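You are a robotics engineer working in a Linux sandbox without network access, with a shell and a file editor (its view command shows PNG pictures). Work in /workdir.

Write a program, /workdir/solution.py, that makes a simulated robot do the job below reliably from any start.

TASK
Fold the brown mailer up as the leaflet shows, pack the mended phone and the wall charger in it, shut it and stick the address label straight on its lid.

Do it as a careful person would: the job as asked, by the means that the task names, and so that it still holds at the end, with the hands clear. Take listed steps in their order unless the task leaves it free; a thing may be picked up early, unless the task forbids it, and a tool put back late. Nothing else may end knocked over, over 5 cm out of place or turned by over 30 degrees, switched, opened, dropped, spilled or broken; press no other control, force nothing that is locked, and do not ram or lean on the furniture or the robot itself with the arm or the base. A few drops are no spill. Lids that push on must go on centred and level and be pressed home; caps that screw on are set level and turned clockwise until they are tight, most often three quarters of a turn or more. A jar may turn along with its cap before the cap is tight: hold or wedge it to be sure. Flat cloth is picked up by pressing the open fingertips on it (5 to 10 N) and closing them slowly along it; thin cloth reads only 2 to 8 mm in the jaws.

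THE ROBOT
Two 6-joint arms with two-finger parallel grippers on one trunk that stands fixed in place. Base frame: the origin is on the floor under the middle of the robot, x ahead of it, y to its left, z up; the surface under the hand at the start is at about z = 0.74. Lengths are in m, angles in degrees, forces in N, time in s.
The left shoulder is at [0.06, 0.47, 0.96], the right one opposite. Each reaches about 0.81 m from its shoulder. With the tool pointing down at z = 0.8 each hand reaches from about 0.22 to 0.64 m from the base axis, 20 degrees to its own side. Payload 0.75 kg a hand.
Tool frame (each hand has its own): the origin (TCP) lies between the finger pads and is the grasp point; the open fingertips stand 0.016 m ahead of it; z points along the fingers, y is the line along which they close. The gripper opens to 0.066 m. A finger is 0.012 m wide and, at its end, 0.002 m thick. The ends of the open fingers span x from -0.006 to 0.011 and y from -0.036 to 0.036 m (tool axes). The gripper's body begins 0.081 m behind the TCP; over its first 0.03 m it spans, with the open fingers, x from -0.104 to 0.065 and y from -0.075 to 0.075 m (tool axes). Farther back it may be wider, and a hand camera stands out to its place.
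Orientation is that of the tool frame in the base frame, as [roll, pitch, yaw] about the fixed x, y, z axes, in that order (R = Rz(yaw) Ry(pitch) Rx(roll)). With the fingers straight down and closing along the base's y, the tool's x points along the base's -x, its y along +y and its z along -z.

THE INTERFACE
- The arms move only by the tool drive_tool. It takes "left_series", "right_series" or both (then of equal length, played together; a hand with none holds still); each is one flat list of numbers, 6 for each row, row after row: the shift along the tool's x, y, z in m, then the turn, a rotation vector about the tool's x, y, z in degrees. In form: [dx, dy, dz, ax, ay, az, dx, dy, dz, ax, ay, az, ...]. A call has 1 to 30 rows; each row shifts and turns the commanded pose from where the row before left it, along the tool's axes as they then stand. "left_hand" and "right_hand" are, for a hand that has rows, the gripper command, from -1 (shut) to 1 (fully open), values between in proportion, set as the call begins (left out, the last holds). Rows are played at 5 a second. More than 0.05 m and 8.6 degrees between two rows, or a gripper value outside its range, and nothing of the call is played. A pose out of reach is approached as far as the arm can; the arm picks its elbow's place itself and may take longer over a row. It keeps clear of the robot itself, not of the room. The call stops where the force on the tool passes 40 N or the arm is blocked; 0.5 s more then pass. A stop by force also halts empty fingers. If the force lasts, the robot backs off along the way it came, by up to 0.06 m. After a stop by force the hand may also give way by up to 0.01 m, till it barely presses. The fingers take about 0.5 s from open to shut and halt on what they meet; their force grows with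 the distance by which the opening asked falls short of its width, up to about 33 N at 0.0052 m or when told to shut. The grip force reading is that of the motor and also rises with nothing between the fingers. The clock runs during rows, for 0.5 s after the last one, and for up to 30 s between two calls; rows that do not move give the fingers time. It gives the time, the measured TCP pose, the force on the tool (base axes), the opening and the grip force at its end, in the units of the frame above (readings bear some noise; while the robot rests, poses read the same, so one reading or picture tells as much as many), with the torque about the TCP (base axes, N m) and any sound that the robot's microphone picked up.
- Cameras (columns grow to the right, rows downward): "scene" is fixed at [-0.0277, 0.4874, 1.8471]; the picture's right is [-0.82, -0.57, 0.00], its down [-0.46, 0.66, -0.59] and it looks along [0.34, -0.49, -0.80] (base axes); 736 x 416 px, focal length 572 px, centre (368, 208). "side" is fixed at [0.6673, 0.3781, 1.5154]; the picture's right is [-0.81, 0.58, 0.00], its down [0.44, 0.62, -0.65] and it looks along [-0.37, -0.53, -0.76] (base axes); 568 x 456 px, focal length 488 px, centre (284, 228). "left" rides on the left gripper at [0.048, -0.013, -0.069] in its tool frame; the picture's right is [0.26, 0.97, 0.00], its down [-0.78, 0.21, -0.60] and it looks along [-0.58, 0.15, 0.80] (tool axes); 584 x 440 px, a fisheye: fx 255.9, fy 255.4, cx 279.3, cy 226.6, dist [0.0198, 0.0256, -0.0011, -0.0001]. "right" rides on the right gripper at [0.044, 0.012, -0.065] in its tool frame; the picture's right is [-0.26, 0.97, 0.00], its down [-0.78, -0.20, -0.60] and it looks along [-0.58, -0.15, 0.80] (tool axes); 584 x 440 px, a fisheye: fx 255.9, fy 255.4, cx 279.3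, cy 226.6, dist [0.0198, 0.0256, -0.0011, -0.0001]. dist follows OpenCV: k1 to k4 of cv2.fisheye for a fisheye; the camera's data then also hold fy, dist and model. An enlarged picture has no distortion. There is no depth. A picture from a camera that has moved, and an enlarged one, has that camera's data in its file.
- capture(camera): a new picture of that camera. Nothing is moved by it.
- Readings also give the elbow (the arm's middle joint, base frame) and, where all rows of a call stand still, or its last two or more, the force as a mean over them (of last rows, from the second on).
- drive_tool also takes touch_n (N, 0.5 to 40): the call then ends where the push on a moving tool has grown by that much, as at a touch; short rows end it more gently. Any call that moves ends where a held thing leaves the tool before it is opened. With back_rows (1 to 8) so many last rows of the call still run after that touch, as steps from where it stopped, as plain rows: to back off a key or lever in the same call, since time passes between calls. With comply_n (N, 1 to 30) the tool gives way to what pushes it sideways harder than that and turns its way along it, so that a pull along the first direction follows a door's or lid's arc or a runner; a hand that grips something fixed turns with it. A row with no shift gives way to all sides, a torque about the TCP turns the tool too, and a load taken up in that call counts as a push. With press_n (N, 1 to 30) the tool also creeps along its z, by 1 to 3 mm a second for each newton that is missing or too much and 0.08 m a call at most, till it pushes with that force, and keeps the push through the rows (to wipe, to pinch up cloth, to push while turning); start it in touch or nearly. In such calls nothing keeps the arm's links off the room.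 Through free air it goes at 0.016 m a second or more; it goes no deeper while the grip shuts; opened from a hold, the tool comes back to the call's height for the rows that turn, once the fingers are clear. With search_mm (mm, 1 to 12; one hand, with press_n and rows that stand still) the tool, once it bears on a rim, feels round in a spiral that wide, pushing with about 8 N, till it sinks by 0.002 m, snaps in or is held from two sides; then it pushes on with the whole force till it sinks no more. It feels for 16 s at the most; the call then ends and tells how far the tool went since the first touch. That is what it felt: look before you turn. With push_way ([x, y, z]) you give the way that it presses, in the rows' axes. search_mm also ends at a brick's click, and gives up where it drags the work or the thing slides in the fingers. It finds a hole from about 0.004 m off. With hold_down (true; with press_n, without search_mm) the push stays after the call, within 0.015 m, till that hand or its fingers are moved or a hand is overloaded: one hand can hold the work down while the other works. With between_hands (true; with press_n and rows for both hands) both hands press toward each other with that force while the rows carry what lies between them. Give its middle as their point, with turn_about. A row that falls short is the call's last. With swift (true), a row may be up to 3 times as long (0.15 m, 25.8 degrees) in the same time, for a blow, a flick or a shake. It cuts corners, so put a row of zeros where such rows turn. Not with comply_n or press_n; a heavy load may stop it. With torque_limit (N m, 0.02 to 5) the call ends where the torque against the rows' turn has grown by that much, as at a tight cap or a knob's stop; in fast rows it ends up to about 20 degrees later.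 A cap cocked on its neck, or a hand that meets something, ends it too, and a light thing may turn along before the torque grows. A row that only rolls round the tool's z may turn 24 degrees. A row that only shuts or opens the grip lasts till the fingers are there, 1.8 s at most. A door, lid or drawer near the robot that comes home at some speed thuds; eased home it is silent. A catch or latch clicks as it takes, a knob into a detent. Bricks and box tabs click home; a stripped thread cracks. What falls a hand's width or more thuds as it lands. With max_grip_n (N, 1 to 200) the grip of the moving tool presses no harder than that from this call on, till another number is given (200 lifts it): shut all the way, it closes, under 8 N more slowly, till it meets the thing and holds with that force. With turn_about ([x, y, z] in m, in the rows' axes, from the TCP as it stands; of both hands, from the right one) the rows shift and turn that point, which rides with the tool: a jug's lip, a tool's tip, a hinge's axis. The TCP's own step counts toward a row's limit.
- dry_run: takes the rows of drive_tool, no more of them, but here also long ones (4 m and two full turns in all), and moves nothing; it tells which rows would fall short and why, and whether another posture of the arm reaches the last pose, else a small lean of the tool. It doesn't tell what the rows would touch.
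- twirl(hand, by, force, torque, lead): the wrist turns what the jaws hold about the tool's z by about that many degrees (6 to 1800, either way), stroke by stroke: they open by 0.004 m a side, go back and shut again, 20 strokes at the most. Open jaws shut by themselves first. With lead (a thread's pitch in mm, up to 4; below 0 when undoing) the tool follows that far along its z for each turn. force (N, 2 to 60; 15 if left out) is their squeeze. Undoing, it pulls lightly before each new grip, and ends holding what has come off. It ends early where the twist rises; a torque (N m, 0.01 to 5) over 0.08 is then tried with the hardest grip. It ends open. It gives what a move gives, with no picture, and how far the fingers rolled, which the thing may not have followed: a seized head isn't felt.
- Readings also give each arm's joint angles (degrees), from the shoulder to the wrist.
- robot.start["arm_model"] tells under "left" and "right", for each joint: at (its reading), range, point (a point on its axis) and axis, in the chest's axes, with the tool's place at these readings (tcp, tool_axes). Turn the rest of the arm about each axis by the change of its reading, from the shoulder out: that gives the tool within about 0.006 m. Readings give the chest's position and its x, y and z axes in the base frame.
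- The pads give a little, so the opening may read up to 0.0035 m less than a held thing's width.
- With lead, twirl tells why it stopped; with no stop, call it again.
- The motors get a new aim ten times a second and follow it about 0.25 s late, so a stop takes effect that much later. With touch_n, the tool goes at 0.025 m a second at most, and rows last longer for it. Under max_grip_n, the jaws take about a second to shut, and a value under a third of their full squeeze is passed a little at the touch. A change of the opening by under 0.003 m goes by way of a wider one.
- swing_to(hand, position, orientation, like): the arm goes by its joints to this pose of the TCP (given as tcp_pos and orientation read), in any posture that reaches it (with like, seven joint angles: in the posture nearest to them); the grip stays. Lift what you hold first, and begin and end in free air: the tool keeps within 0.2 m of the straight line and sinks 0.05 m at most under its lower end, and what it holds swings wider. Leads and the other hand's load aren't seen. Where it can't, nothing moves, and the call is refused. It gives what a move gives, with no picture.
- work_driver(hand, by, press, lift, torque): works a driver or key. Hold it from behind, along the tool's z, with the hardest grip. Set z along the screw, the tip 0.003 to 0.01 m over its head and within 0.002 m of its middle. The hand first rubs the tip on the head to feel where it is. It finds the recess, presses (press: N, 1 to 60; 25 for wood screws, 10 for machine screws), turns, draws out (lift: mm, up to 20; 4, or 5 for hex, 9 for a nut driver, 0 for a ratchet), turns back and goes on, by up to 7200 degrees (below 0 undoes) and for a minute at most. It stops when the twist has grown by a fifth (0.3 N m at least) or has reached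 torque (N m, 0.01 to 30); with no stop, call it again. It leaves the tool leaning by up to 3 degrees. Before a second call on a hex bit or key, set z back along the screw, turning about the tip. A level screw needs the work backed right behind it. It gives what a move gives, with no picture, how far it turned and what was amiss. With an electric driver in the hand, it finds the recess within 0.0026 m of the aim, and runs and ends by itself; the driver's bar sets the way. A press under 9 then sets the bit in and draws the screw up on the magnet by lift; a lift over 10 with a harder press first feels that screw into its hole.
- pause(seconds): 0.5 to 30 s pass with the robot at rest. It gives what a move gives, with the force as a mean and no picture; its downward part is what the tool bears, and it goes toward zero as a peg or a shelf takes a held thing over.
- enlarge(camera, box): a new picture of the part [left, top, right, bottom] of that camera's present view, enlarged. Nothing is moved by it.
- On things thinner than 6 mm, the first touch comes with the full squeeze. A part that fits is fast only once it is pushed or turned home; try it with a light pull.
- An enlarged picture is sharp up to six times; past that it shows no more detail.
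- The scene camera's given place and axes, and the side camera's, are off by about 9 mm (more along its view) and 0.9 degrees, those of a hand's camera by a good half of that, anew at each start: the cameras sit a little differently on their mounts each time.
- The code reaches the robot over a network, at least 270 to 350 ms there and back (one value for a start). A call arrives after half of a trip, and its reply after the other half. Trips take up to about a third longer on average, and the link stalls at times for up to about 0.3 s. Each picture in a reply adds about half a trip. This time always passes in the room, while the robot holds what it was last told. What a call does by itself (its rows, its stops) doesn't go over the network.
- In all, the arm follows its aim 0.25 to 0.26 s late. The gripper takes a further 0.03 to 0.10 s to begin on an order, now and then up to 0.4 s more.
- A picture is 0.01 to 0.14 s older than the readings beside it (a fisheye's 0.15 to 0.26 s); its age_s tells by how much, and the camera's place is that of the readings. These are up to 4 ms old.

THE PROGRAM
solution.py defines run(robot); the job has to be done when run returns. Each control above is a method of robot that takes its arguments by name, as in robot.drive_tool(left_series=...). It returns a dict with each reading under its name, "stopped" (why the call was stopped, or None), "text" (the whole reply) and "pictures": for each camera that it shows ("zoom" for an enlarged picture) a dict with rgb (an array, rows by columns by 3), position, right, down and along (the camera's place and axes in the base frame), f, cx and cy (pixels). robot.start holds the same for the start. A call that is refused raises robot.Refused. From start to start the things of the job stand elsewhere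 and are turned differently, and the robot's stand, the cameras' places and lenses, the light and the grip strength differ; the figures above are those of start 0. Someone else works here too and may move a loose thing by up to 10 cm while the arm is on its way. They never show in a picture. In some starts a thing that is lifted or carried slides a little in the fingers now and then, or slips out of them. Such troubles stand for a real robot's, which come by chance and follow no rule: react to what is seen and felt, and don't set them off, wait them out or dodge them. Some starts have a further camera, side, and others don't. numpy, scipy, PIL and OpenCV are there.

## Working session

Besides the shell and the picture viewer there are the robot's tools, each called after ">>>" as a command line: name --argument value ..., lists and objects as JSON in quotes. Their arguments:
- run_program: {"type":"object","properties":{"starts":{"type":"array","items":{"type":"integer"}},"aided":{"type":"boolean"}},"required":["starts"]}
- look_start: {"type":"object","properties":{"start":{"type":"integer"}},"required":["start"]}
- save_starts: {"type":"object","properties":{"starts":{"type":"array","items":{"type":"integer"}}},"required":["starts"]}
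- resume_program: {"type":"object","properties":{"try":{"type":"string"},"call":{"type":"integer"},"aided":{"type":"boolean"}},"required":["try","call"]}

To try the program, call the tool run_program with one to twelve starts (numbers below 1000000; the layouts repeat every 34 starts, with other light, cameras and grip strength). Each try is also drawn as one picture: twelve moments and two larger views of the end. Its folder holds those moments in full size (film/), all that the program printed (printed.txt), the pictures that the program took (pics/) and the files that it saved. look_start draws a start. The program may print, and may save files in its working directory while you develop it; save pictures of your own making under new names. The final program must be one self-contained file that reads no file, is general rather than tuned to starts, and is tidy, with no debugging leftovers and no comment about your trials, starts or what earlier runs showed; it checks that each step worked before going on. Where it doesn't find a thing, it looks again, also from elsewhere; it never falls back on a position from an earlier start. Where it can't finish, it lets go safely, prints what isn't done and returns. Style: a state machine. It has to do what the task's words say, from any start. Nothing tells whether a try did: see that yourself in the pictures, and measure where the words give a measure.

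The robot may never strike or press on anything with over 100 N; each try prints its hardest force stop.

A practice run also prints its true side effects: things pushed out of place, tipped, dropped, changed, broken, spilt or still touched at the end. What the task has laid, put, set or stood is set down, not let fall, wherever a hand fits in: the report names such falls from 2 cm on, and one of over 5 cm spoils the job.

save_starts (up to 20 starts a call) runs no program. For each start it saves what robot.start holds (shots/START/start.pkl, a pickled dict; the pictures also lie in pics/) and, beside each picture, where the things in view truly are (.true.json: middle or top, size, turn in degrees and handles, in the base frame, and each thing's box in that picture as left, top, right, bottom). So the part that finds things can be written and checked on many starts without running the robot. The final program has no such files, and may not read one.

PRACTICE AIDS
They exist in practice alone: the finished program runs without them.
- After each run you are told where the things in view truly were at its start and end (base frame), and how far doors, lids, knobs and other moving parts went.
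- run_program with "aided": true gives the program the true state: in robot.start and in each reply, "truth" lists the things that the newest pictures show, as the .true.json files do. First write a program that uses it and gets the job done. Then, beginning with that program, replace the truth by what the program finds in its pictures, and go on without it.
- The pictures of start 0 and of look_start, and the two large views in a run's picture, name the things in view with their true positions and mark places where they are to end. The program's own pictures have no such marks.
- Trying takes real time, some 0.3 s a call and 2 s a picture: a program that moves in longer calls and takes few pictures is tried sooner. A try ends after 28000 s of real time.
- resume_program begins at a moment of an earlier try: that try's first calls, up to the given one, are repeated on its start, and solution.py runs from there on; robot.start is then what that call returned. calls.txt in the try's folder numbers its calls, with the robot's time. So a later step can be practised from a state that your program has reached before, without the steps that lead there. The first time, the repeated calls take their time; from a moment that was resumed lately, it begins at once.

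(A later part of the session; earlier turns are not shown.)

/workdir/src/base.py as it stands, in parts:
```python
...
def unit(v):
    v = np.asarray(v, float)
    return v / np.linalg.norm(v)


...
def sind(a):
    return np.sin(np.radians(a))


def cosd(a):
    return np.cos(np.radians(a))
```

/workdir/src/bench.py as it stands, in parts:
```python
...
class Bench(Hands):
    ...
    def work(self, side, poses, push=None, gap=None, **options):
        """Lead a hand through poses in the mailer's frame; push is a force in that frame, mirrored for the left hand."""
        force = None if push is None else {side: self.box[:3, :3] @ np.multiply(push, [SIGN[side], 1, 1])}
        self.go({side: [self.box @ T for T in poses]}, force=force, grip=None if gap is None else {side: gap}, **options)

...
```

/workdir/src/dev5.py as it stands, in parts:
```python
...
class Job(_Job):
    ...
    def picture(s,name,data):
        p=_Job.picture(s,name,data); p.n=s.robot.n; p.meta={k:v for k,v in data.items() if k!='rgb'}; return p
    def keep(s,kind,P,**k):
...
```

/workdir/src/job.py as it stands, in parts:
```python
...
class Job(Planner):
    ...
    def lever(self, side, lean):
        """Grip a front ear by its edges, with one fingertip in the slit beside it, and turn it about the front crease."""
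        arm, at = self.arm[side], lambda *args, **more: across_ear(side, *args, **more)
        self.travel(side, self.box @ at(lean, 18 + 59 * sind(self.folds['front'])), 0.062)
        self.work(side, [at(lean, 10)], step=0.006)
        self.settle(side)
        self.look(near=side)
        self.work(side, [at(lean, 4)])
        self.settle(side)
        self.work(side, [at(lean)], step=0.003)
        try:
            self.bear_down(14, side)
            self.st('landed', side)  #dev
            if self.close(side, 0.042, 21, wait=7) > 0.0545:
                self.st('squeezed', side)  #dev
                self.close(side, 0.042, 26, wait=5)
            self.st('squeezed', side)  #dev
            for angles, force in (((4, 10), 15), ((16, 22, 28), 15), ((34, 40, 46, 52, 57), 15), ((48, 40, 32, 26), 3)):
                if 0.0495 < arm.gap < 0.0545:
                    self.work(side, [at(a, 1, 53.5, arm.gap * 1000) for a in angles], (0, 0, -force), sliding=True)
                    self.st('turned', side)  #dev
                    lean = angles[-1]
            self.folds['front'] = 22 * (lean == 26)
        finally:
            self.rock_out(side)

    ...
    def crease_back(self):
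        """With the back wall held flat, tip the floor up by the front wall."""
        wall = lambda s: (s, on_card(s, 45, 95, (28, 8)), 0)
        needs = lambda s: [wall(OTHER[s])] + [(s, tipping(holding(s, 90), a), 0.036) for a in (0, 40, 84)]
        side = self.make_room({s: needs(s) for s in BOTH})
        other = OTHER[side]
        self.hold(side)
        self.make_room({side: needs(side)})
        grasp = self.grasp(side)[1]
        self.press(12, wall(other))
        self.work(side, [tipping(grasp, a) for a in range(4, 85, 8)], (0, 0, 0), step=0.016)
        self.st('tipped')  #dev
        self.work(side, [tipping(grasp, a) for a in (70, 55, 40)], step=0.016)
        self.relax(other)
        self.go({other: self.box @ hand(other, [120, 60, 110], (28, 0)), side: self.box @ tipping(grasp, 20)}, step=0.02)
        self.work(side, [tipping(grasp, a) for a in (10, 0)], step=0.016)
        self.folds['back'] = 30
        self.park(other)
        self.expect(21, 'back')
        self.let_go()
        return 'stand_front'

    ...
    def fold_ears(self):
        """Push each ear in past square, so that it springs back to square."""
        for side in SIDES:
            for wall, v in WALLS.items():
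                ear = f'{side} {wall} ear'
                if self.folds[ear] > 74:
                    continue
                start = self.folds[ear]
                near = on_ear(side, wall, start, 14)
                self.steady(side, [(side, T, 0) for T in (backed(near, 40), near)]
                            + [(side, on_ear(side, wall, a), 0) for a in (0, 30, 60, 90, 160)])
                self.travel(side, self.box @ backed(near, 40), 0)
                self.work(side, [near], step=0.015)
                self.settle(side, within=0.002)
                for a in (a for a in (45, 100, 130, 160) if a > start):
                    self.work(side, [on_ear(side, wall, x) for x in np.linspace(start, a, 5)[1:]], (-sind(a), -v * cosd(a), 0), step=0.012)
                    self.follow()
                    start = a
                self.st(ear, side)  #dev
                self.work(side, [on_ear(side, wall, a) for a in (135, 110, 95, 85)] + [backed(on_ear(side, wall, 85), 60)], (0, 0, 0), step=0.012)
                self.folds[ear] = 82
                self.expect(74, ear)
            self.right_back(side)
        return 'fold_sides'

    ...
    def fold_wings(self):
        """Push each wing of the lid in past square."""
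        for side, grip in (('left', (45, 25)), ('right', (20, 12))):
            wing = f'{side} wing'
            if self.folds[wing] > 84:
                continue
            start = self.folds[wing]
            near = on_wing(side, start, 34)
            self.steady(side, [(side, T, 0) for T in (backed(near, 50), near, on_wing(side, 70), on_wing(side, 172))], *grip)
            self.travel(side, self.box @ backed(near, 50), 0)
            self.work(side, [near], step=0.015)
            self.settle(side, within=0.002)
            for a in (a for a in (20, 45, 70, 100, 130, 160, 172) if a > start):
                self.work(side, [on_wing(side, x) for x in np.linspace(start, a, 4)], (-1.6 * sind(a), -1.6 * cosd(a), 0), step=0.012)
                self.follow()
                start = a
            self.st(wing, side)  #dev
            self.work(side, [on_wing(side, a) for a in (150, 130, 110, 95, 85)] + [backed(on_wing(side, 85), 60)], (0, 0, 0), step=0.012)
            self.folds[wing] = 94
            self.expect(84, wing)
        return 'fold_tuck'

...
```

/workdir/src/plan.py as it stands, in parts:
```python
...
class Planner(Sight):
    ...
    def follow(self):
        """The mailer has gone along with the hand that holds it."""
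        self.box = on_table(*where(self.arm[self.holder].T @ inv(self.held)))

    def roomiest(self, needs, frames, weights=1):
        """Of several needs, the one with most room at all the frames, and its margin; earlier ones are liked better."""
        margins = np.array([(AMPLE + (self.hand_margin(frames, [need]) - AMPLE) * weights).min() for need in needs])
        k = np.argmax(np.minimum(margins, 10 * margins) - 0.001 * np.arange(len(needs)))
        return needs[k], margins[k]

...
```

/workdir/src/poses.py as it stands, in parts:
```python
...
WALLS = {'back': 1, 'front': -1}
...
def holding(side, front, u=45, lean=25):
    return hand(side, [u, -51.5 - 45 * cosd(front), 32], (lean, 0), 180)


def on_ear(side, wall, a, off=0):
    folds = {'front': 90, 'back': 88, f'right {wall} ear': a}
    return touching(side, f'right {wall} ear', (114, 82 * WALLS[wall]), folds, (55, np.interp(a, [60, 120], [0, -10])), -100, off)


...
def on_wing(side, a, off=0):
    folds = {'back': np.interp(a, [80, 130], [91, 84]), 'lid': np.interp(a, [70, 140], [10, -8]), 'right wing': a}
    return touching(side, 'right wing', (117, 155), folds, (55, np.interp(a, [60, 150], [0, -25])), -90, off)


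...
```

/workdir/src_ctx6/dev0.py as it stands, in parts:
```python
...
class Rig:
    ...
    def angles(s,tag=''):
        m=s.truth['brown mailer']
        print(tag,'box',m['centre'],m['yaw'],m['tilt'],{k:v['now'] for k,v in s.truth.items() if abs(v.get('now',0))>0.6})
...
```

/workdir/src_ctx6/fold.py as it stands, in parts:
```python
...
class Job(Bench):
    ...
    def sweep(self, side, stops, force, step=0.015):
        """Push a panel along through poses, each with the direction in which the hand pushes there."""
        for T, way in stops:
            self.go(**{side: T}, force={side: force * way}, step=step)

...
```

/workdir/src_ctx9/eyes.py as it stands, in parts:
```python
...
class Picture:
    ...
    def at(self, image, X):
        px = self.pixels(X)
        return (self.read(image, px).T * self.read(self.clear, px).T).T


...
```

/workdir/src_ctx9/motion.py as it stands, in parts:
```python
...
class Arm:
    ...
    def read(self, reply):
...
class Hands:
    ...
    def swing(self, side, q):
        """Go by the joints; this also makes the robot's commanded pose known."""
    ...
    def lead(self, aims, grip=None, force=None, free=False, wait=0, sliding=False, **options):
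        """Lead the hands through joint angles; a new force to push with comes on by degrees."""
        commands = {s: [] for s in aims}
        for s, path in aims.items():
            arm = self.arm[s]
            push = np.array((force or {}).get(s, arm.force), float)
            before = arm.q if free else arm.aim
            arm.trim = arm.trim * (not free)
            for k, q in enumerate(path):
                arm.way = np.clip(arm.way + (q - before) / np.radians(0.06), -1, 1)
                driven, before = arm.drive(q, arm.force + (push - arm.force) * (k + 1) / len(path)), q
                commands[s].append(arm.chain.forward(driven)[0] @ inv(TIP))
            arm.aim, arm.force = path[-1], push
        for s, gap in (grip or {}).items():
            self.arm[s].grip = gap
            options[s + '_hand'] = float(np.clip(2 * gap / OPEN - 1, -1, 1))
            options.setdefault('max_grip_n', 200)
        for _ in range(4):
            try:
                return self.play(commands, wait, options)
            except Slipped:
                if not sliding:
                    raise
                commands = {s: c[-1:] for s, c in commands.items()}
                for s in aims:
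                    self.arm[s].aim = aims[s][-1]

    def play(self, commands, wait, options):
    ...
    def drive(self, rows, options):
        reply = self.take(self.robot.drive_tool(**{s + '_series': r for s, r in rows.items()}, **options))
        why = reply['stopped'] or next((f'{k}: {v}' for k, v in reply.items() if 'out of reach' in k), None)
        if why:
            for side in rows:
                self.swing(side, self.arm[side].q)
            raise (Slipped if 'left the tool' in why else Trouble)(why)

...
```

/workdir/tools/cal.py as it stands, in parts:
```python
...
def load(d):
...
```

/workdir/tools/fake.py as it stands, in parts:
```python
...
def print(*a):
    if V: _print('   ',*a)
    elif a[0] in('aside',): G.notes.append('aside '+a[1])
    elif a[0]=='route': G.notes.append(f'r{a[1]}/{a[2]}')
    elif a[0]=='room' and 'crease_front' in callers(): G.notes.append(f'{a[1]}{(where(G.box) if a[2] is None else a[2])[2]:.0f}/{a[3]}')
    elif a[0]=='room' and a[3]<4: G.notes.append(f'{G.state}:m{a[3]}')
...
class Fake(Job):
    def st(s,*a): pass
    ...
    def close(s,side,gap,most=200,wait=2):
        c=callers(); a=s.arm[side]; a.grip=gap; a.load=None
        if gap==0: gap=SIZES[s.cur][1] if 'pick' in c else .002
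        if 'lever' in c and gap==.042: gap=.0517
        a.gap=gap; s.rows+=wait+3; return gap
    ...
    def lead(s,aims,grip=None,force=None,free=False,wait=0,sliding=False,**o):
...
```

```bash
cd /workdir; diff <(grep -A14 "^def touching\|^def on_ear" src_ctx7/poses.py) <(grep -A14 "^def touching\|^def on_ear" src/poses.py); diff <(grep -A28 "def fold_ears" src_ctx7/job.py) <(grep -A28 "def fold_ears" src/job.py); tail -22 runs/079_start20/out.txt | cut -c1-140;  tail -9 runs/079_start1/out.txt | cut -c1-140; grep -A3 "#305" runs/079_start12/out.txt; cat tools/env.py | head -50; ls runs/079_start12/pics | tail -30 | tr '\n' ' '
```

```text
19c19
<     return touching(side, f'right {wall} ear', (122, 72 if wall == 'back' else -72), folds, (50, 0), -90, off)
---
>     return touching(side, f'right {wall} ear', (114, 82 * WALLS[wall]), folds, (55, np.interp(a, [60, 120], [0, -10])), -100, off)
23c23
<     return touching(side, 'back', (70, 92), {'back': a}, (55, 12), -90, off)
---
>     return touching(side, 'right wing', (97, 135), {'back': a}, (55, 5), -90, off)
4c4
<             for wall, v in (('back', 1), ('front', -1)):
---
>             for wall, v in WALLS.items():
16a17
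>                     self.follow()
29d29
<             self.steady(side, [(side, T, 0) for T in (backed(near, 70), near)])
 #111 squeezed r 99,-81,0 e(1,1,0) g51.4/19 
  #112 STOP stopped in row 2 (right hand): the held thing left the tool; the commanded pose is now the
 #114 turned r 99,-77,4 e(1,2,-1) g41.8/0 
 #116 rocked r 95,-82,14 e(-3,3,3) g57.6/0 box(2,-1,-1) 
  #121 look box(2,-1,-1) 
 #135 landed r 96,-80,1 e(-2,2,0) g61.1/0 
 #136 squeezed r 96,-81,-1 e(-2,1,-1) g52.1/18 
 #137 turned r 97,-81,3 e(-1,-2,-2) g51.5/18 front=9
 #138 turned r 98,-77,11 e(-0,-0,-2) g51.9/17 box(-1,-1,2) Rfear=-2 front=25
 #139 turned r 97,-68,22 e(-1,-0,-1) g51.5/20 box(-2,-1,3) Rfear=-5 front=52
 #140 turned r 97,-76,13 e(-1,0,0) g51.6/20 box(-1,1,1,t1) Router=-2 front=25
 #142 rocked r 94,-77,24 e(-4,3,5) g57.5/0 Router=0 Rfear=1 front=21
== #154 t224 stand_front
room right [400. -80. -85.] 16
  !! [('stand_front', 1601), ('make_room', 1264), ('move', 1335)] box(1,3,-3) 
stand_front: something is in the way of the left hand
  #175 look box(0,3,-3) 
== #175 t250 stand_front
room left None 16
  !! [('stand_front', 1608), ('settle', 392)] 
stand_front: something is in the way of the left hand
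== #196 t277 end {'Rinner': 1, 'Rtop': 1, 'Router': 0, 'Rbear': 0, 'Rfear': 1, 'Louter': 0, 'Rwing': 0, 'Ltop': 0, 'Lfear': 0, 'Linner': 0, 
== #130 t199 crease_front
== #134 t199 stand_front
aside phone [   0.6   -0.4 -150. ] 0.08242689871528275 0.006386445597323064
== #154 t235 stand_front
room right [ 350. -140.  -60.] 16
  !! [('stand_front', 1601), ('make_room', 1264), ('move', 1335)] box(-6,16,-10) front=27
stand_front: something is in the way of the left hand
  #177 look box(-5,16,-9) 
== #177 t261 end {'Louter': 0, 'Ltop': 0, 'Lbear': 0, 'Linner': 0, 'Lfear': 0, 'back': 0, 'front': 27, 'Lwing': 0, 'lid': 0, 'Rwing': 0, 'Rb
  #305 look box(-1,-2,1) back=77
 #313 Lbear l -79,59,26 e(-14,28,-6) g0.0/26 box(1,1,-2,t1) Louter=-3 Lbear=22 Lwing=8 back=102
  #317 look box(-7,-5,2) Louter=0 Lbear=5 Lwing=0 back=80
  !! [('fold_ears', 1675), ('expect', 1512)] 
import sys,pickle,glob,json,time; RESUME=None
import os
for f in ('base','motion','shape','card','room','eyes','poses','bench','sight','plan','job'):
    if os.path.exists(f'/workdir/src/{f}.py'): exec(compile(open(f'/workdir/src/{f}.py').read(),f,'exec'))
np.set_printoptions(precision=3,suppress=True,linewidth=170)
def things(k):
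    out={}
    for f in glob.glob(f'/workdir/shots/{k%34}/pics/*.true.json'):
        for t in json.load(open(f))['things']: out[t['name']]=t
    return out
def start(k): return pickle.load(open(f'/workdir/shots/{k}/start.pkl','rb'))
def sheet(ims,cols,w,path='/workdir/view/a.png'):
    ims=[np.ascontiguousarray(np.clip(i,0,255).astype(np.uint8)) for i in ims]; ims=[cv2.cvtColor(i,cv2.COLOR_GRAY2RGB) if i.ndim==2 else i for i in ims]
    ims=[cv2.resize(i,(w,int(w*i.shape[0]/i.shape[1])),interpolation=cv2.INTER_AREA) for i in ims]; h=max(i.shape[0] for i in ims)
    ims=[np.pad(i,((0,h-i.shape[0]),(0,0),(0,0))) for i in ims]; ims+=[ims[0]*0]*(-len(ims)%cols)
    cv2.imwrite(path,np.vstack([np.hstack(ims[i:i+cols]) for i in range(0,len(ims),cols)])[...,::-1])
def tag(im,t): im=np.ascontiguousarray(np.clip(im,0,255).astype(np.uint8)); cv2.putText(im,str(t),(3,18),0,.6,(255,255,0),2); return im
def load_tour(d,noside=False):
    class R: start=pickle.load(open(d+'/start.pkl','rb'))
    if noside: R.start['pictures'].pop('side',None)
    g=Job(R); g.box=find_blank([g.picture(n,x) for n,x in g.cameras.items()])[1]; P=[]
    for n,q,balls,data in pickle.load(open(d+'/tour.pkl','rb')):
        if noside and n=='side': continue
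        p=Picture(data,g.eye(n,q),balls); p.name,p.q,p.raw=n,q,data['rgb']; P.append(p)
    return g,P
def overlay(p,box,folds,reach=3,scale=1):
    im=cv2.resize(p.raw,None,fx=scale,fy=scale,interpolation=cv2.INTER_CUBIC).astype(np.float32); im[...,1]+=40*(1-cv2.resize(p.clear,None,fx=scale,fy=scale)); im=np.clip(im,0,255).astype(np.uint8)
    X,*_=edges_in_view(folds,apply(inv(box),p.T[:3,3]))
    for q in p.pixels(apply(box,X)): cv2.circle(im,tuple(((q.clip(-9,3000)+.5)*scale).astype(int)),1,(255,0,0),-1)
    return im
TOURS={int(d.split('start')[1]):d for d in glob.glob('/workdir/runs/071_*')}

def cal(k):
    g,P=load_tour(TOURS[k]); box,mount,arms=pickle.load(open(TOURS[k]+'/cal.pkl','rb'))
    g.box,g.mount=box,mount
    for s,(o,b) in arms.items(): g.arm[s].offset,g.arm[s].base=o,b
    for p in P: p.T=g.eye(p.name,p.q)
    return g,P
366_left.json 366_left.png 367_right.json 367_right.png 368_zoom.json 368_zoom.png 372_left.json 372_left.png 373_right.json 373_right.png 374_zoom.json 374_zoom.png 378_left.json 378_left.png 379_right.json 379_right.png 380_zoom.json 380_zoom.png 390_left.json 390_left.png 391_right.json 391_right.png 392_zoom.json 392_zoom.png 399_left.json 399_left.png 400_right.json 400_right.png 402_zoom.json 402_zoom.png 
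```

```bash
cd /workdir; cat > tools/lg.py <<'P'
import sys,pickle,glob,numpy as np
np.set_printoptions(precision=1,suppress=True,linewidth=200)
log,looks=pickle.load(open(glob.glob('/workdir/runs/'+sys.argv[1])[0]+'/log.pkl','rb'))
for n,c,k,r in log:
    if int(sys.argv[2])<=n<=int(sys.argv[3]):
        if 'left_tcp_pos' not in r or c in('capture','enlarge'): continue
        hs=[h for h in('left','right') if h+'_series' in k or k.get('hand')==h]
        print(n,c[:5],*[f"{h[0]} rows{len(k.get(h+'_series',[]))//6} {np.array(r[h+'_tcp_pos'])*1000} F{np.round(r[h+'_force'])} q{np.round(r[h+'_joint angles'])[[0,1,3,4,5,6]]} g{r[h+'_finger_gap']*1000:.0f}" for h in hs],(r['stopped'] or '')[:50])
P
python3 tools/lg.py 079_start20 154 190; tail -5 runs/079_start20/calls.txt | cut -c1-150; ls runs/079_start20/pics | tail -12 | tr '\n' ' '; ls runs/079_start20/film
```

```text
155 drive l rows8 [413.2  -1.5 809.2] F[-6.  9.  2.] q[52. 42. 80.  8. 32. 40.] g0 
159 drive r rows8 [ 403.  -230.1  780.3] F[-6. -4.  3.] q[ 28.  25. 120.  40.  22.  -4.] g0 
164 drive l rows5 [413.4  -4.  791. ] F[-6.  7.  4.] q[52. 44. 80.  9. 29. 39.] g0 r rows5 [ 403.2 -229.7  761.7] F[-2. -3.  5.] q[ 29.  28. 120.  45.  19.  -9.] g0 
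165 drive l rows2 [411.4  -0.3 782.3] F[-3.  4.  2.] q[52. 45. 80.  9. 30. 39.] g0 r rows2 [ 403.2 -229.5  761.4] F[-2.  0.  7.] q[ 29.  28. 120.  45.  19.  -9.] g0 
166 drive l rows1 [411.3   0.  781. ] F[-1.  0.  2.] q[52. 45. 80.  9. 30. 38.] g0 r rows1 [ 403.3 -229.4  761.3] F[-1. -3.  9.] q[ 29.  28. 120.  45.  19. -10.] g0 
167 drive l rows4 [413.7  32.3 779.5] F[ 8. -8. -5.] q[50. 41. 88.  6. 26. 46.] g0 r rows4 [ 432.5 -203.4  761.7] F[-9. -7. 13.] q[ 29.  33. 109.  38.  26.  -8.] g0 
168 drive l rows1 [422.8  21.2 811.2] F[-1.  2. -5.] q[50. 38. 87.  6. 25. 47.] g0 r rows1 [ 433.3 -202.8  762.4] F[ 6.  4. -4.] q[ 29.  32. 109.  38.  26.  -8.] g0 
169 drive l rows3 [402.1  50.3 876.3] F[ 6. -8. -2.] q[50. 26. 95.  6. 29. 48.] g0 
170 drive r rows4 [ 420.4 -234.7  849.6] F[ 7.  4. -3.] q[ 25.  17. 114.  30.  37.  -1.] g0 
171 drive l rows6 [304.1 139.7 933.1] F[ 6. -6. -0.] q[ 46.   2. 118.  26.  39.  27.] g0 
172 drive r rows7 [ 304.3 -305.2  921.3] F[ 7.  2. -0.] q[ 16. -10. 134.  34.  54.  -3.] g0 
176 drive r rows10 [ 443.3 -141.3  782.2] F[-7. -4.  2.] q[30. 38. 95. 44. 41. -2.] g0 
181 drive r rows5 [ 443.2 -140.6  763.2] F[-7. -4.  4.] q[30. 41. 95. 46. 39. -5.] g0 
182 drive r rows2 [ 443.  -140.   762.7] F[-2.  3. 19.] q[31. 40. 94. 43. 38. -5.] g0 
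183 drive l rows9 [277.2 -71.6 839. ] F[-4. 10.  1.] q[68. 37. 82.  3. 32. 64.] g0 
188 drive l rows3 [281.1 -73.3 793.4] F[-2.  3.  3.] q[67. 42. 82.  4. 27. 63.] g0 
189 drive l rows2 [291.1 -87.2 827.1] F[ 1.  1. -5.] q[67. 40. 81.  2. 27. 65.] g0 r rows2 [ 443.2 -139.6  763.3] F[ 0.  0. -5.] q[31. 40. 94. 42. 39. -6.] g0 
190 drive l rows2 [279. -59. 879.] F[  4. -10.  -3.] q[67. 30. 88.  1. 30. 65.] g0 
192 274.1 s drive_tool
193 276.7 s drive_tool
194 277.0 s capture
195 277.6 s capture
196 278.2 s enlarge
212_right.json 212_right.png 213_zoom.json 213_zoom.png 214_zoom.json 214_zoom.png 221_left.json 221_left.png 222_right.json 222_right.png 223_zoom.json 223_zoom.png 00_0s.png
01_15s.png
02_33s.png
03_57s.png
04_68s.png
05_89s.png
06_124s.png
07_150s.png
08_179s.png
09_212s.png
10_250s.png
11_279s.png
```

```bash
cd /workdir; export OMP_NUM_THREADS=1; python3 - <<'P'
p='src/motion.py'; s=open(p).read()
s=s.replace("""            for side in rows:
                self.swing(side, self.arm[side].q)
            raise""","""            holding = {s: (arm.aim, arm.force) for s, arm in self.arm.items() if s not in rows and s not in why and arm.force.any()}
            for side, arm in self.arm.items():      # a stop resets the commanded poses of both hands
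                self.swing(side, arm.q)
            for side, (aim, force) in holding.items():
                self.lead({side: [aim]}, force={side: force}, sliding=True)
            raise""")
s=s.replace("""        for _ in range(4):
            try:
                return self.play(commands, wait, options)""","""        ends = {s: (self.arm[s].aim, self.arm[s].force) for s in aims}
        for _ in range(4):
            try:
                return self.play(commands, wait, options)""")
s=s.replace("""                    self.arm[s].aim = aims[s][-1]
""","""                    self.arm[s].aim, self.arm[s].force = ends[s]
""")
open(p,'w').write(s)
p='src/plan.py'; s=open(p).read()
s=s.replace('''    def roomiest(self''','''    def sweep(self, side, at, way, angles, force, most):
        """Push a flap round: at gives the hand's pose for an angle and way the push. A hand that lags pushes harder."""
        for start, a in zip(angles, angles[1:]):
            for poses in ([at(x) for x in np.linspace(start, a, 4)[1:]], [at(a)], [at(a)]):
                self.work(side, poses, force * np.array(way(a)), step=0.012)
                self.follow()
                lag = (self.box @ at(a) - self.arm[side].T)[:3, 3] @ unit(self.arm[side].force)
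                force = np.clip(force + 70 * (lag - 0.001), 0.5, most)
                if lag < 0.005:
                    break
            self.st(f'{a:.0f} F{force:.1f}', side)  #dev

    def roomiest(self''')
open(p,'w').write(s)
p='src/job.py'; s=open(p).read()
a=s.index("                for a in (a for a in (45, 100, 130, 160)"); b=s.index("                self.st(ear, side)")
s=s[:a]+"""                self.sweep(side, lambda a: on_ear(side, wall, a), lambda a: (-sind(a), -v * cosd(a), 0),
                           [start - 10] + [a for a in (20, 50, 90, 130, 160) if a > start], 1.6, 4)
"""+s[b:]
s=s.replace("                self.st(ear, side)  #dev\n","")
a=s.index("            for a in (a for a in (20, 45, 70, 100, 130, 160, 172)"); b=s.index("            self.work(side, [on_wing(side, a) for a in (150")
s=s[:a]+"""            self.sweep(side, lambda a: on_wing(side, a), lambda a: (-sind(a), -cosd(a), 0),
                       [start] + [a for a in (20, 45, 70, 100, 130, 160, 172) if a > start], 1.6, 3.5)
"""+s[b:]
s=s.replace("""            if self.close(side, 0.042, 21, wait=7) > 0.0545:
                self.st('squeezed', side)  #dev
                self.close(side, 0.042, 26, wait=5)
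""","""            for squeeze in (20, 26):
                self.close(side, 0.042, squeeze, wait=6)
""")
s=s.replace("for a in range(4, 85, 8)], (0, 0, 0), step=0.016)","for a in range(4, 77, 8)], (0, 0, 0), step=0.016)").replace("for a in (0, 40, 84)]","for a in (0, 40, 76)]").replace("(70, 55, 40)], step","(65, 52, 40)], step")
open(p,'w').write(s)
p='src/poses.py'; s=open(p).read()
s=s.replace("(114, 82 * WALLS[wall]), folds, (55,","(118, 77 * WALLS[wall]), folds, (53,")
open(p,'w').write(s)
p='src/dev5.py'; s=open(p).read()
s=s.replace("p.n=s.robot.n;","p.n=s.robot.n; ")
open(p,'w').write(s)
P
sh mk.sh truth pack; END=fold_sides HM=.008 python3 tools/fake.py 0 3
```

```text
0 393s cpu40 ['right-90/16', 'aside phone'] {}
3 378s cpu27 ['left-110/6', 'aside phone'] {}
```

>>> run_program --starts '[12,3,20,1]' --aided true

```text
start 12: the program ran to its end; ended at 642 s after 463 calls; force stops 0; side effects: none; picture: runs/080_start12/film.png
truly, at the start (base frame, m): brown mailer middle [0.332, -0.066, 0.741], turned -85.0 degrees; mended phone middle [0.288, -0.341, 0.748], turned -37.0 degrees; brown mailer inside top [0.336, -0.066, 0.743], turned -85.0 degrees; wall charger middle [0.555, -0.262, 0.749], turned -54.0 degrees; address label middle [0.515, 0.187, 0.815], turned -56.0 degrees; brown mailer left outer wall middle [0.321, 0.051, 0.741], turned to -0.0 degrees (shut 90.0, open 0.0); brown mailer left wall top middle [0.318, 0.084, 0.741], turned to -0.0 degrees (shut 90.0, open 0.0); brown mailer left back ear middle [0.401, 0.048, 0.741], turned to 0.0 degrees (shut 90.0, open 0.0); brown mailer left inner wall middle [0.315, 0.116, 0.741], turned to -0.0 degrees (shut 90.0, open 0.0); brown mailer left front ear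 middle [0.243, 0.034, 0.741], turned to -0.0 degrees (shut 90.0, open 0.0); brown mailer left lid wing middle [0.483, 0.046, 0.741], turned to 0.0 degrees (shut 90.0, open 0.0); brown mailer back wall middle [0.412, -0.059, 0.741], turned to -0.0 degrees (shut 90.0, open 0.0); brown mailer front wall middle [0.251, -0.073, 0.741], turned to 0.0 degrees (shut 90.0, open 0.0); brown mailer right inner wall middle [0.348, -0.248, 0.741], turned to -0.0 degrees (shut 90.0, open 0.0); brown mailer right wall top middle [0.345, -0.217, 0.741], turned to -0.0 degrees (shut 90.0, open 0.0); brown mailer right outer wall middle [0.342, -0.184, 0.741], turned to -0.0 degrees (shut 90.0, open 0.0)
truly, at the end (base frame, m): brown mailer middle [0.389, -0.108, 0.741], turned -89.0 degrees; mended phone middle [0.277, -0.35, 0.748], turned -50.0 degrees; brown mailer inside top [0.393, -0.108, 0.743], turned -89.0 degrees; wall charger middle [0.555, -0.262, 0.749], turned -54.0 degrees; address label middle [0.515, 0.187, 0.815], turned -56.0 degrees; brown mailer right front ear middle [0.329, -0.215, 0.768], turned to -14.5 degrees (shut 90.0, open 0.0); brown mailer right inner wall middle [0.391, -0.291, 0.742], turned to 0.5 degrees (shut 90.0, open 0.0); brown mailer left inner wall middle [0.387, 0.075, 0.743], turned to 0.2 degrees (shut 90.0, open 0.0); brown mailer left front ear middle [0.355, -0.019, 0.772], turned to 79.4 degrees (shut 90.0, open 0.0); brown mailer right wall top middle [0.39, -0.259, 0.742], turned to -0.3 degrees (shut 90.0, open 0.0); brown mailer left wall top middle [0.388, 0.043, 0.742], turned to 0.9 degrees (shut 90.0, open 0.0); brown mailer left lid wing middle [0.458, -0.009, 0.849], turned to 1.3 degrees (shut 90.0, open 0.0); brown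 mailer right lid wing middle [0.46, -0.206, 0.849], turned to 1.4 degrees (shut 90.0, open 0.0); brown mailer right outer wall middle [0.39, -0.226, 0.742], turned to 0.2 degrees (shut 90.0, open 0.0); brown mailer left outer wall middle [0.388, 0.01, 0.742], turned to 0.2 degrees (shut 90.0, open 0.0); brown mailer right back ear middle [0.429, -0.206, 0.772], turned to 52.6 degrees (shut 90.0, open 0.0)
truly, parts that move: brown mailer left outer wall turns from 90 (shut) to 0 (open) degrees: -0 at the start, -1.9 to 0.7 on the way, 0.2 at the end; brown mailer left wall top turns from 90 (shut) to 0 (open) degrees: -0 at the start, -0 to 1.3 on the way, 0.9 at the end; brown mailer left back ear turns from 90 (shut) to 0 (open) degrees: 0 at the start, -23 to 145.5 on the way, 74.4 at the end; brown mailer left inner wall turns from 90 (shut) to 0 (open) degrees: -0 at the start, -0 to 0.3 on the way, 0.2 at the end; brown mailer left front ear turns from 90 (shut) to 0 (open) degrees: -0 at the start, -32.1 to 152.1 on the way, 79.4 at the end; brown mailer left lid wing turns from 90 (shut) to 0 (open) degrees: 0 at the start, -1.3 to 3.7 on the way, 1.3 at the end; brown mailer back wall turns from 90 (shut) to 0 (open) degrees: -0 at the start, -0 to 147.5 on the way, 79.6 at the end; brown mailer front wall turns from 90 (shut) to 0 (open) degrees: 0 at the start, 0 to 148.5 on the way, 81.7 at the end

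start 3: the program ran to its end; ended at 603 s after 423 calls; force stops 0; side effects: none; picture: runs/080_start3/film.png
truly, at the start (base frame, m): brown mailer middle [0.228, 0.034, 0.741], turned -93.0 degrees; mended phone middle [0.292, -0.219, 0.748], turned -177.0 degrees; brown mailer inside top [0.232, 0.034, 0.743], turned -93.0 degrees; wall charger middle [0.46, -0.187, 0.749], turned -36.0 degrees; address label middle [0.344, 0.391, 0.815], turned -109.0 degrees; brown mailer left back ear middle [0.313, 0.138, 0.741], turned to 0.0 degrees (shut 90.0, open 0.0); brown mailer left lid wing middle [0.394, 0.125, 0.741], turned to 0.0 degrees (shut 90.0, open 0.0); brown mailer back wall middle [0.309, 0.03, 0.741], turned to -0.0 degrees (shut 90.0, open 0.0); brown mailer left outer wall middle [0.234, 0.152, 0.741], turned to -0.0 degrees (shut 90.0, open 0.0); brown mailer left wall top middle [0.236, 0.185, 0.741], turned to -0.0 degrees (shut 90.0, open 0.0); brown mailer right back ear middle [0.303, -0.077, 0.741], turned to 0.0 degrees (shut 90.0, open 0.0); brown mailer lid middle [0.389, 0.027, 0.741], turned to -0.0 degrees (shut 90.0, open 0.0); brown mailer right lid wing middle [0.384, -0.072, 0.741], turned to 0.0 degrees (shut 90.0, open 0.0); brown mailer left inner wall middle [0.237, 0.217, 0.741], turned to -0.0 degrees (shut 90.0, open 0.0); brown mailer right outer wall middle [0.223, -0.084, 0.741], turned to -0.0 degrees (shut 90.0, open 0.0); brown mailer right wall top middle [0.221, -0.116, 0.741], turned to -0.0 degrees (shut 90.0, open 0.0)
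truly, at the end (base frame, m): brown mailer middle [0.351, -0.011, 0.741], turned -89.0 degrees; mended phone middle [0.578, -0.221, 0.748], turned 0.0 degrees; brown mailer inside top [0.355, -0.011, 0.743], turned -89.0 degrees; wall charger middle [0.46, -0.187, 0.749], turned -36.0 degrees; address label middle [0.344, 0.391, 0.815], turned -109.0 degrees; brown mailer left lid wing middle [0.413, 0.088, 0.85], turned to 1.4 degrees (shut 90.0, open 0.0); brown mailer right inner wall middle [0.353, -0.193, 0.742], turned to -0.1 degrees (shut 90.0, open 0.0); brown mailer right lid wing middle [0.415, -0.109, 0.85], turned to -1.4 degrees (shut 90.0, open 0.0); brown mailer left inner wall middle [0.35, 0.172, 0.742], turned to 0.7 degrees (shut 90.0, open 0.0); brown mailer right front ear middle [0.291, -0.118, 0.768], turned to -17.1 degrees (shut 90.0, open 0.0); brown mailer left front ear middle [0.288, 0.095, 0.768], turned to -17.3 degrees (shut 90.0, open 0.0); brown mailer right wall top middle [0.353, -0.161, 0.742], turned to 0.3 degrees (shut 90.0, open 0.0); brown mailer left wall top middle [0.35, 0.14, 0.742], turned to -0.7 degrees (shut 90.0, open 0.0); brown mailer right outer wall middle [0.352, -0.129, 0.742], turned to 0.5 degrees (shut 90.0, open 0.0); brown mailer left outer wall middle [0.35, 0.107, 0.742], turned to 0.5 degrees (shut 90.0, open 0.0); brown mailer left back ear middle [0.388, 0.088, 0.772], turned to 53.6 degrees (shut 90.0, open 0.0)
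truly, parts that move: brown mailer left back ear turns from 90 (shut) to 0 (open) degrees: 0 at the start, -23.4 to 95.5 on the way, 53.6 at the end; brown mailer left lid wing turns from 90 (shut) to 0 (open) degrees: 0 at the start, 0 to 12.8 on the way, 1.4 at the end; brown mailer back wall turns from 90 (shut) to 0 (open) degrees: -0 at the start, -0 to 147.7 on the way, 80.9 at the end; brown mailer left outer wall turns from 90 (shut) to 0 (open) degrees: -0 at the start, -1.3 to 2.8 on the way, 0.5 at the end; brown mailer left wall top turns from 90 (shut) to 0 (open) degrees: -0 at the start, -1.4 to 1.6 on the way, -0.7 at the end; brown mailer right back ear turns from 90 (shut) to 0 (open) degrees: 0 at the start, -23.4 to 1.4 on the way, -9.8 at the end; brown mailer lid turns from 90 (shut) to 0 (open) degrees: -0 at the start, -0 to 19.4 on the way, 6.9 at the end; brown mailer right lid wing turns from 90 (shut) to 0 (open) degrees: 0 at the start, -1.9 to 1.1 on the way, -1.4 at the end

start 20: the program ran to its end; ended at 522 s after 346 calls; force stops 0; side effects: none; picture: runs/080_start20/film.png
truly, at the start (base frame, m): brown mailer middle [0.328, -0.099, 0.741], turned -87.0 degrees; mended phone middle [0.372, -0.411, 0.748], turned -74.0 degrees; brown mailer inside top [0.332, -0.098, 0.743], turned -87.0 degrees; wall charger middle [0.603, -0.334, 0.749], turned -174.0 degrees; address label middle [0.509, 0.166, 0.815], turned -91.0 degrees; brown mailer right inner wall middle [0.337, -0.281, 0.741], turned to -0.0 degrees (shut 90.0, open 0.0); brown mailer right wall top middle [0.335, -0.249, 0.741], turned to -0.0 degrees (shut 90.0, open 0.0); brown mailer right outer wall middle [0.334, -0.216, 0.741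], turned to -0.0 degrees (shut 90.0, open 0.0); brown mailer right back ear middle [0.413, -0.202, 0.741], turned to 0.0 degrees (shut 90.0, open 0.0); brown mailer right front ear middle [0.254, -0.209, 0.741], turned to -0.0 degrees (shut 90.0, open 0.0); brown mailer left outer wall middle [0.323, 0.019, 0.741], turned to -0.0 degrees (shut 90.0, open 0.0); brown mailer right lid wing middle [0.493, -0.19, 0.741], turned to 0.0 degrees (shut 90.0, open 0.0); brown mailer left wall top middle [0.322, 0.052, 0.741], turned to -0.0 degrees (shut 90.0, open 0.0); brown mailer left front ear middle [0.244, 0.005, 0.741], turned to -0.0 degrees (shut 90.0, open 0.0); brown mailer left inner wall middle [0.32, 0.084, 0.741], turned to -0.0 degrees (shut 90.0, open 0.0); brown mailer left back ear middle [0.403, 0.012, 0.741], turned to 0.0 degrees (shut 90.0, open 0.0)
truly, at the end (base frame, m): brown mailer middle [0.347, -0.043, 0.741], turned -74.0 degrees; mended phone middle [0.372, -0.411, 0.748], turned -74.0 degrees; brown mailer inside top [0.351, -0.042, 0.743], turned -74.0 degrees; wall charger middle [0.603, -0.334, 0.749], turned -174.0 degrees; address label middle [0.509, 0.166, 0.815], turned -91.0 degrees; brown mailer left lid wing middle [0.409, 0.077, 0.843], turned to 6.1 degrees (shut 90.0, open 0.0); brown mailer left inner wall middle [0.297, 0.133, 0.742], turned to 0.6 degrees (shut 90.0, open 0.0); brown mailer right front ear middle [0.319, -0.162, 0.769], turned to -11.2 degrees (shut 90.0, open 0.0); brown mailer left wall top middle [0.306, 0.102, 0.742], turned to -0.2 degrees (shut 90.0, open 0.0); black plug middle [0.311, 0.272, 0.746], turned 180.0 degrees; brown mailer left back ear middle [0.363, 0.057, 0.776], turned to 73.4 degrees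 (shut 90.0, open 0.0); brown mailer right inner wall middle [0.398, -0.218, 0.742], turned to -0.1 degrees (shut 90.0, open 0.0); brown mailer left outer wall middle [0.315, 0.071, 0.742], turned to 0.0 degrees (shut 90.0, open 0.0); brown mailer left front ear middle [0.261, 0.044, 0.769], turned to -11.2 degrees (shut 90.0, open 0.0); brown mailer right wall top middle [0.389, -0.188, 0.742], turned to 0.1 degrees (shut 90.0, open 0.0); white plug middle [0.366, 0.307, 0.744], turned 180.0 degrees
truly, parts that move: brown mailer right inner wall turns from 90 (shut) to 0 (open) degrees: -0 at the start, -0.1 to 0.4 on the way, -0.1 at the end; brown mailer right wall top turns from 90 (shut) to 0 (open) degrees: -0 at the start, -0 to 1.2 on the way, 0.1 at the end; brown mailer right outer wall turns from 90 (shut) to 0 (open) degrees: -0 at the start, -2.8 to 0.5 on the way, 0.3 at the end; brown mailer right back ear turns from 90 (shut) to 0 (open) degrees: 0 at the start, -26 to 0.3 on the way, -12 at the end; brown mailer right front ear turns from 90 (shut) to 0 (open) degrees: -0 at the start, -28.2 to 0.5 on the way, -11.2 at the end; brown mailer left outer wall turns from 90 (shut) to 0 (open) degrees: -0 at the start, -1 to 2.8 on the way, 0 at the end; brown mailer right lid wing turns from 90 (shut) to 0 (open) degrees: 0 at the start, 0 to 0.8 on the way, 0.6 at the end; brown mailer left wall top turns from 90 (shut) to 0 (open) degrees: -0 at the start, -0.8 to 2.7 on the way, -0.2 at the end

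start 1: the program ran to its end; ended at 196 s after 126 calls; force stops 1, the hardest at 40 N; side effects: none; picture: runs/080_start1/film.png
truly, at the start (base frame, m): brown mailer middle [0.284, -0.06, 0.741], turned -121.0 degrees; mended phone middle [0.5, -0.343, 0.748], turned -34.0 degrees; brown mailer inside top [0.287, -0.062, 0.743], turned -121.0 degrees; wall charger middle [0.548, -0.237, 0.749], turned 43.0 degrees; address label middle [0.437, 0.163, 0.815], turned -104.0 degrees; brown mailer left outer wall middle [0.344, 0.042, 0.741], turned to 0.0 degrees (shut 90.0, open 0.0); brown mailer left wall top middle [0.361, 0.07, 0.741], turned to -0.0 degrees (shut 90.0, open 0.0); brown mailer left back ear middle [0.407, -0.008, 0.741], turned to 0.0 degrees (shut 90.0, open 0.0); brown mailer left inner wall middle [0.378, 0.097, 0.741], turned to -0.0 degrees (shut 90.0, open 0.0); brown mailer left front ear middle [0.271, 0.073, 0.741], turned to -0.0 degrees (shut 90.0, open 0.0); label feeder middle [0.482, 0.152, 0.777], turned -104.0 degrees; brown mailer back wall middle [0.353, -0.101, 0.741], turned to 0.0 degrees (shut 90.0, open 0.0); brown mailer front wall middle [0.215, -0.018, 0.741], turned to -0.0 degrees (shut 90.0, open 0.0); brown mailer left lid wing middle [0.472, -0.058, 0.741], turned to 0.0 degrees (shut 90.0, open 0.0); brown mailer lid middle [0.422, -0.142, 0.741], turned to -0.0 degrees (shut 90.0, open 0.0); brown mailer right lid wing middle [0.371, -0.227, 0.741], turned to 0.0 degrees (shut 90.0, open 0.0)
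truly, at the end (base frame, m): brown mailer middle [0.323, -0.133, 0.741], turned -72.0 degrees; mended phone middle [0.5, -0.343, 0.748], turned -34.0 degrees; brown mailer inside top [0.326, -0.131, 0.743], turned -72.0 degrees; wall charger middle [0.551, -0.239, 0.749], turned 40.0 degrees; address label middle [0.437, 0.163, 0.815], turned -104.0 degrees; brown mailer right front ear middle [0.284, -0.258, 0.755], turned to 0.2 degrees (shut 90.0, open 0.0); brown mailer right outer wall middle [0.36, -0.245, 0.742], turned to 0.0 degrees (shut 90.0, open 0.0); brown mailer right wall top middle [0.37, -0.276, 0.742], turned to 0.7 degrees (shut 90.0, open 0.0); brown mailer left outer wall middle [0.286, -0.02, 0.742], turned to 0.6 degrees (shut 90.0, open 0.0); brown mailer left wall top middle [0.275, 0.011, 0.742], turned to 0.0 degrees (shut 90.0, open 0.0); brown mailer front wall middle [0.249, -0.157, 0.755], turned to 28.5 degrees (shut 90.0, open 0.0); brown mailer right inner wall middle [0.38, -0.306, 0.742], turned to 0.8 degrees (shut 90.0, open 0.0); brown mailer left inner wall middle [0.265, 0.041, 0.743], turned to 0.0 degrees (shut 90.0, open 0.0); brown mailer left front ear middle [0.217, -0.054, 0.755], turned to 0.8 degrees (shut 90.0, open 0.0); brown mailer left back ear middle [0.365, -0.006, 0.742], turned to 1.1 degrees (shut 90.0, open 0.0); brown mailer right back ear middle [0.432, -0.21, 0.742], turned to 0.1 degrees (shut 90.0, open 0.0)
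truly, parts that move: brown mailer left outer wall turns from 90 (shut) to 0 (open) degrees: 0 at the start, 0 to 2.1 on the way, 0.6 at the end; brown mailer left wall top turns from 90 (shut) to 0 (open) degrees: -0 at the start, -0 to -0 on the way, 0 at the end; brown mailer left back ear turns from 90 (shut) to 0 (open) degrees: 0 at the start, 0 to 1.9 on the way, 1.1 at the end; brown mailer left inner wall turns from 90 (shut) to 0 (open) degrees: -0 at the start, -0 to -0 on the way, 0 at the end; brown mailer left front ear turns from 90 (shut) to 0 (open) degrees: -0 at the start, -0 to 0.8 on the way, 0.8 at the end; brown mailer back wall turns from 90 (shut) to 0 (open) degrees: 0 at the start, 0 to 0.4 on the way, 0.3 at the end; brown mailer front wall turns from 90 (shut) to 0 (open) degrees: -0 at the start, -0 to 55.4 on the way, 28.5 at the end; brown mailer left lid wing turns from 90 (shut) to 0 (open) degrees: 0 at the start, 0 to 0.2 on the way, 0.2 at the end
```

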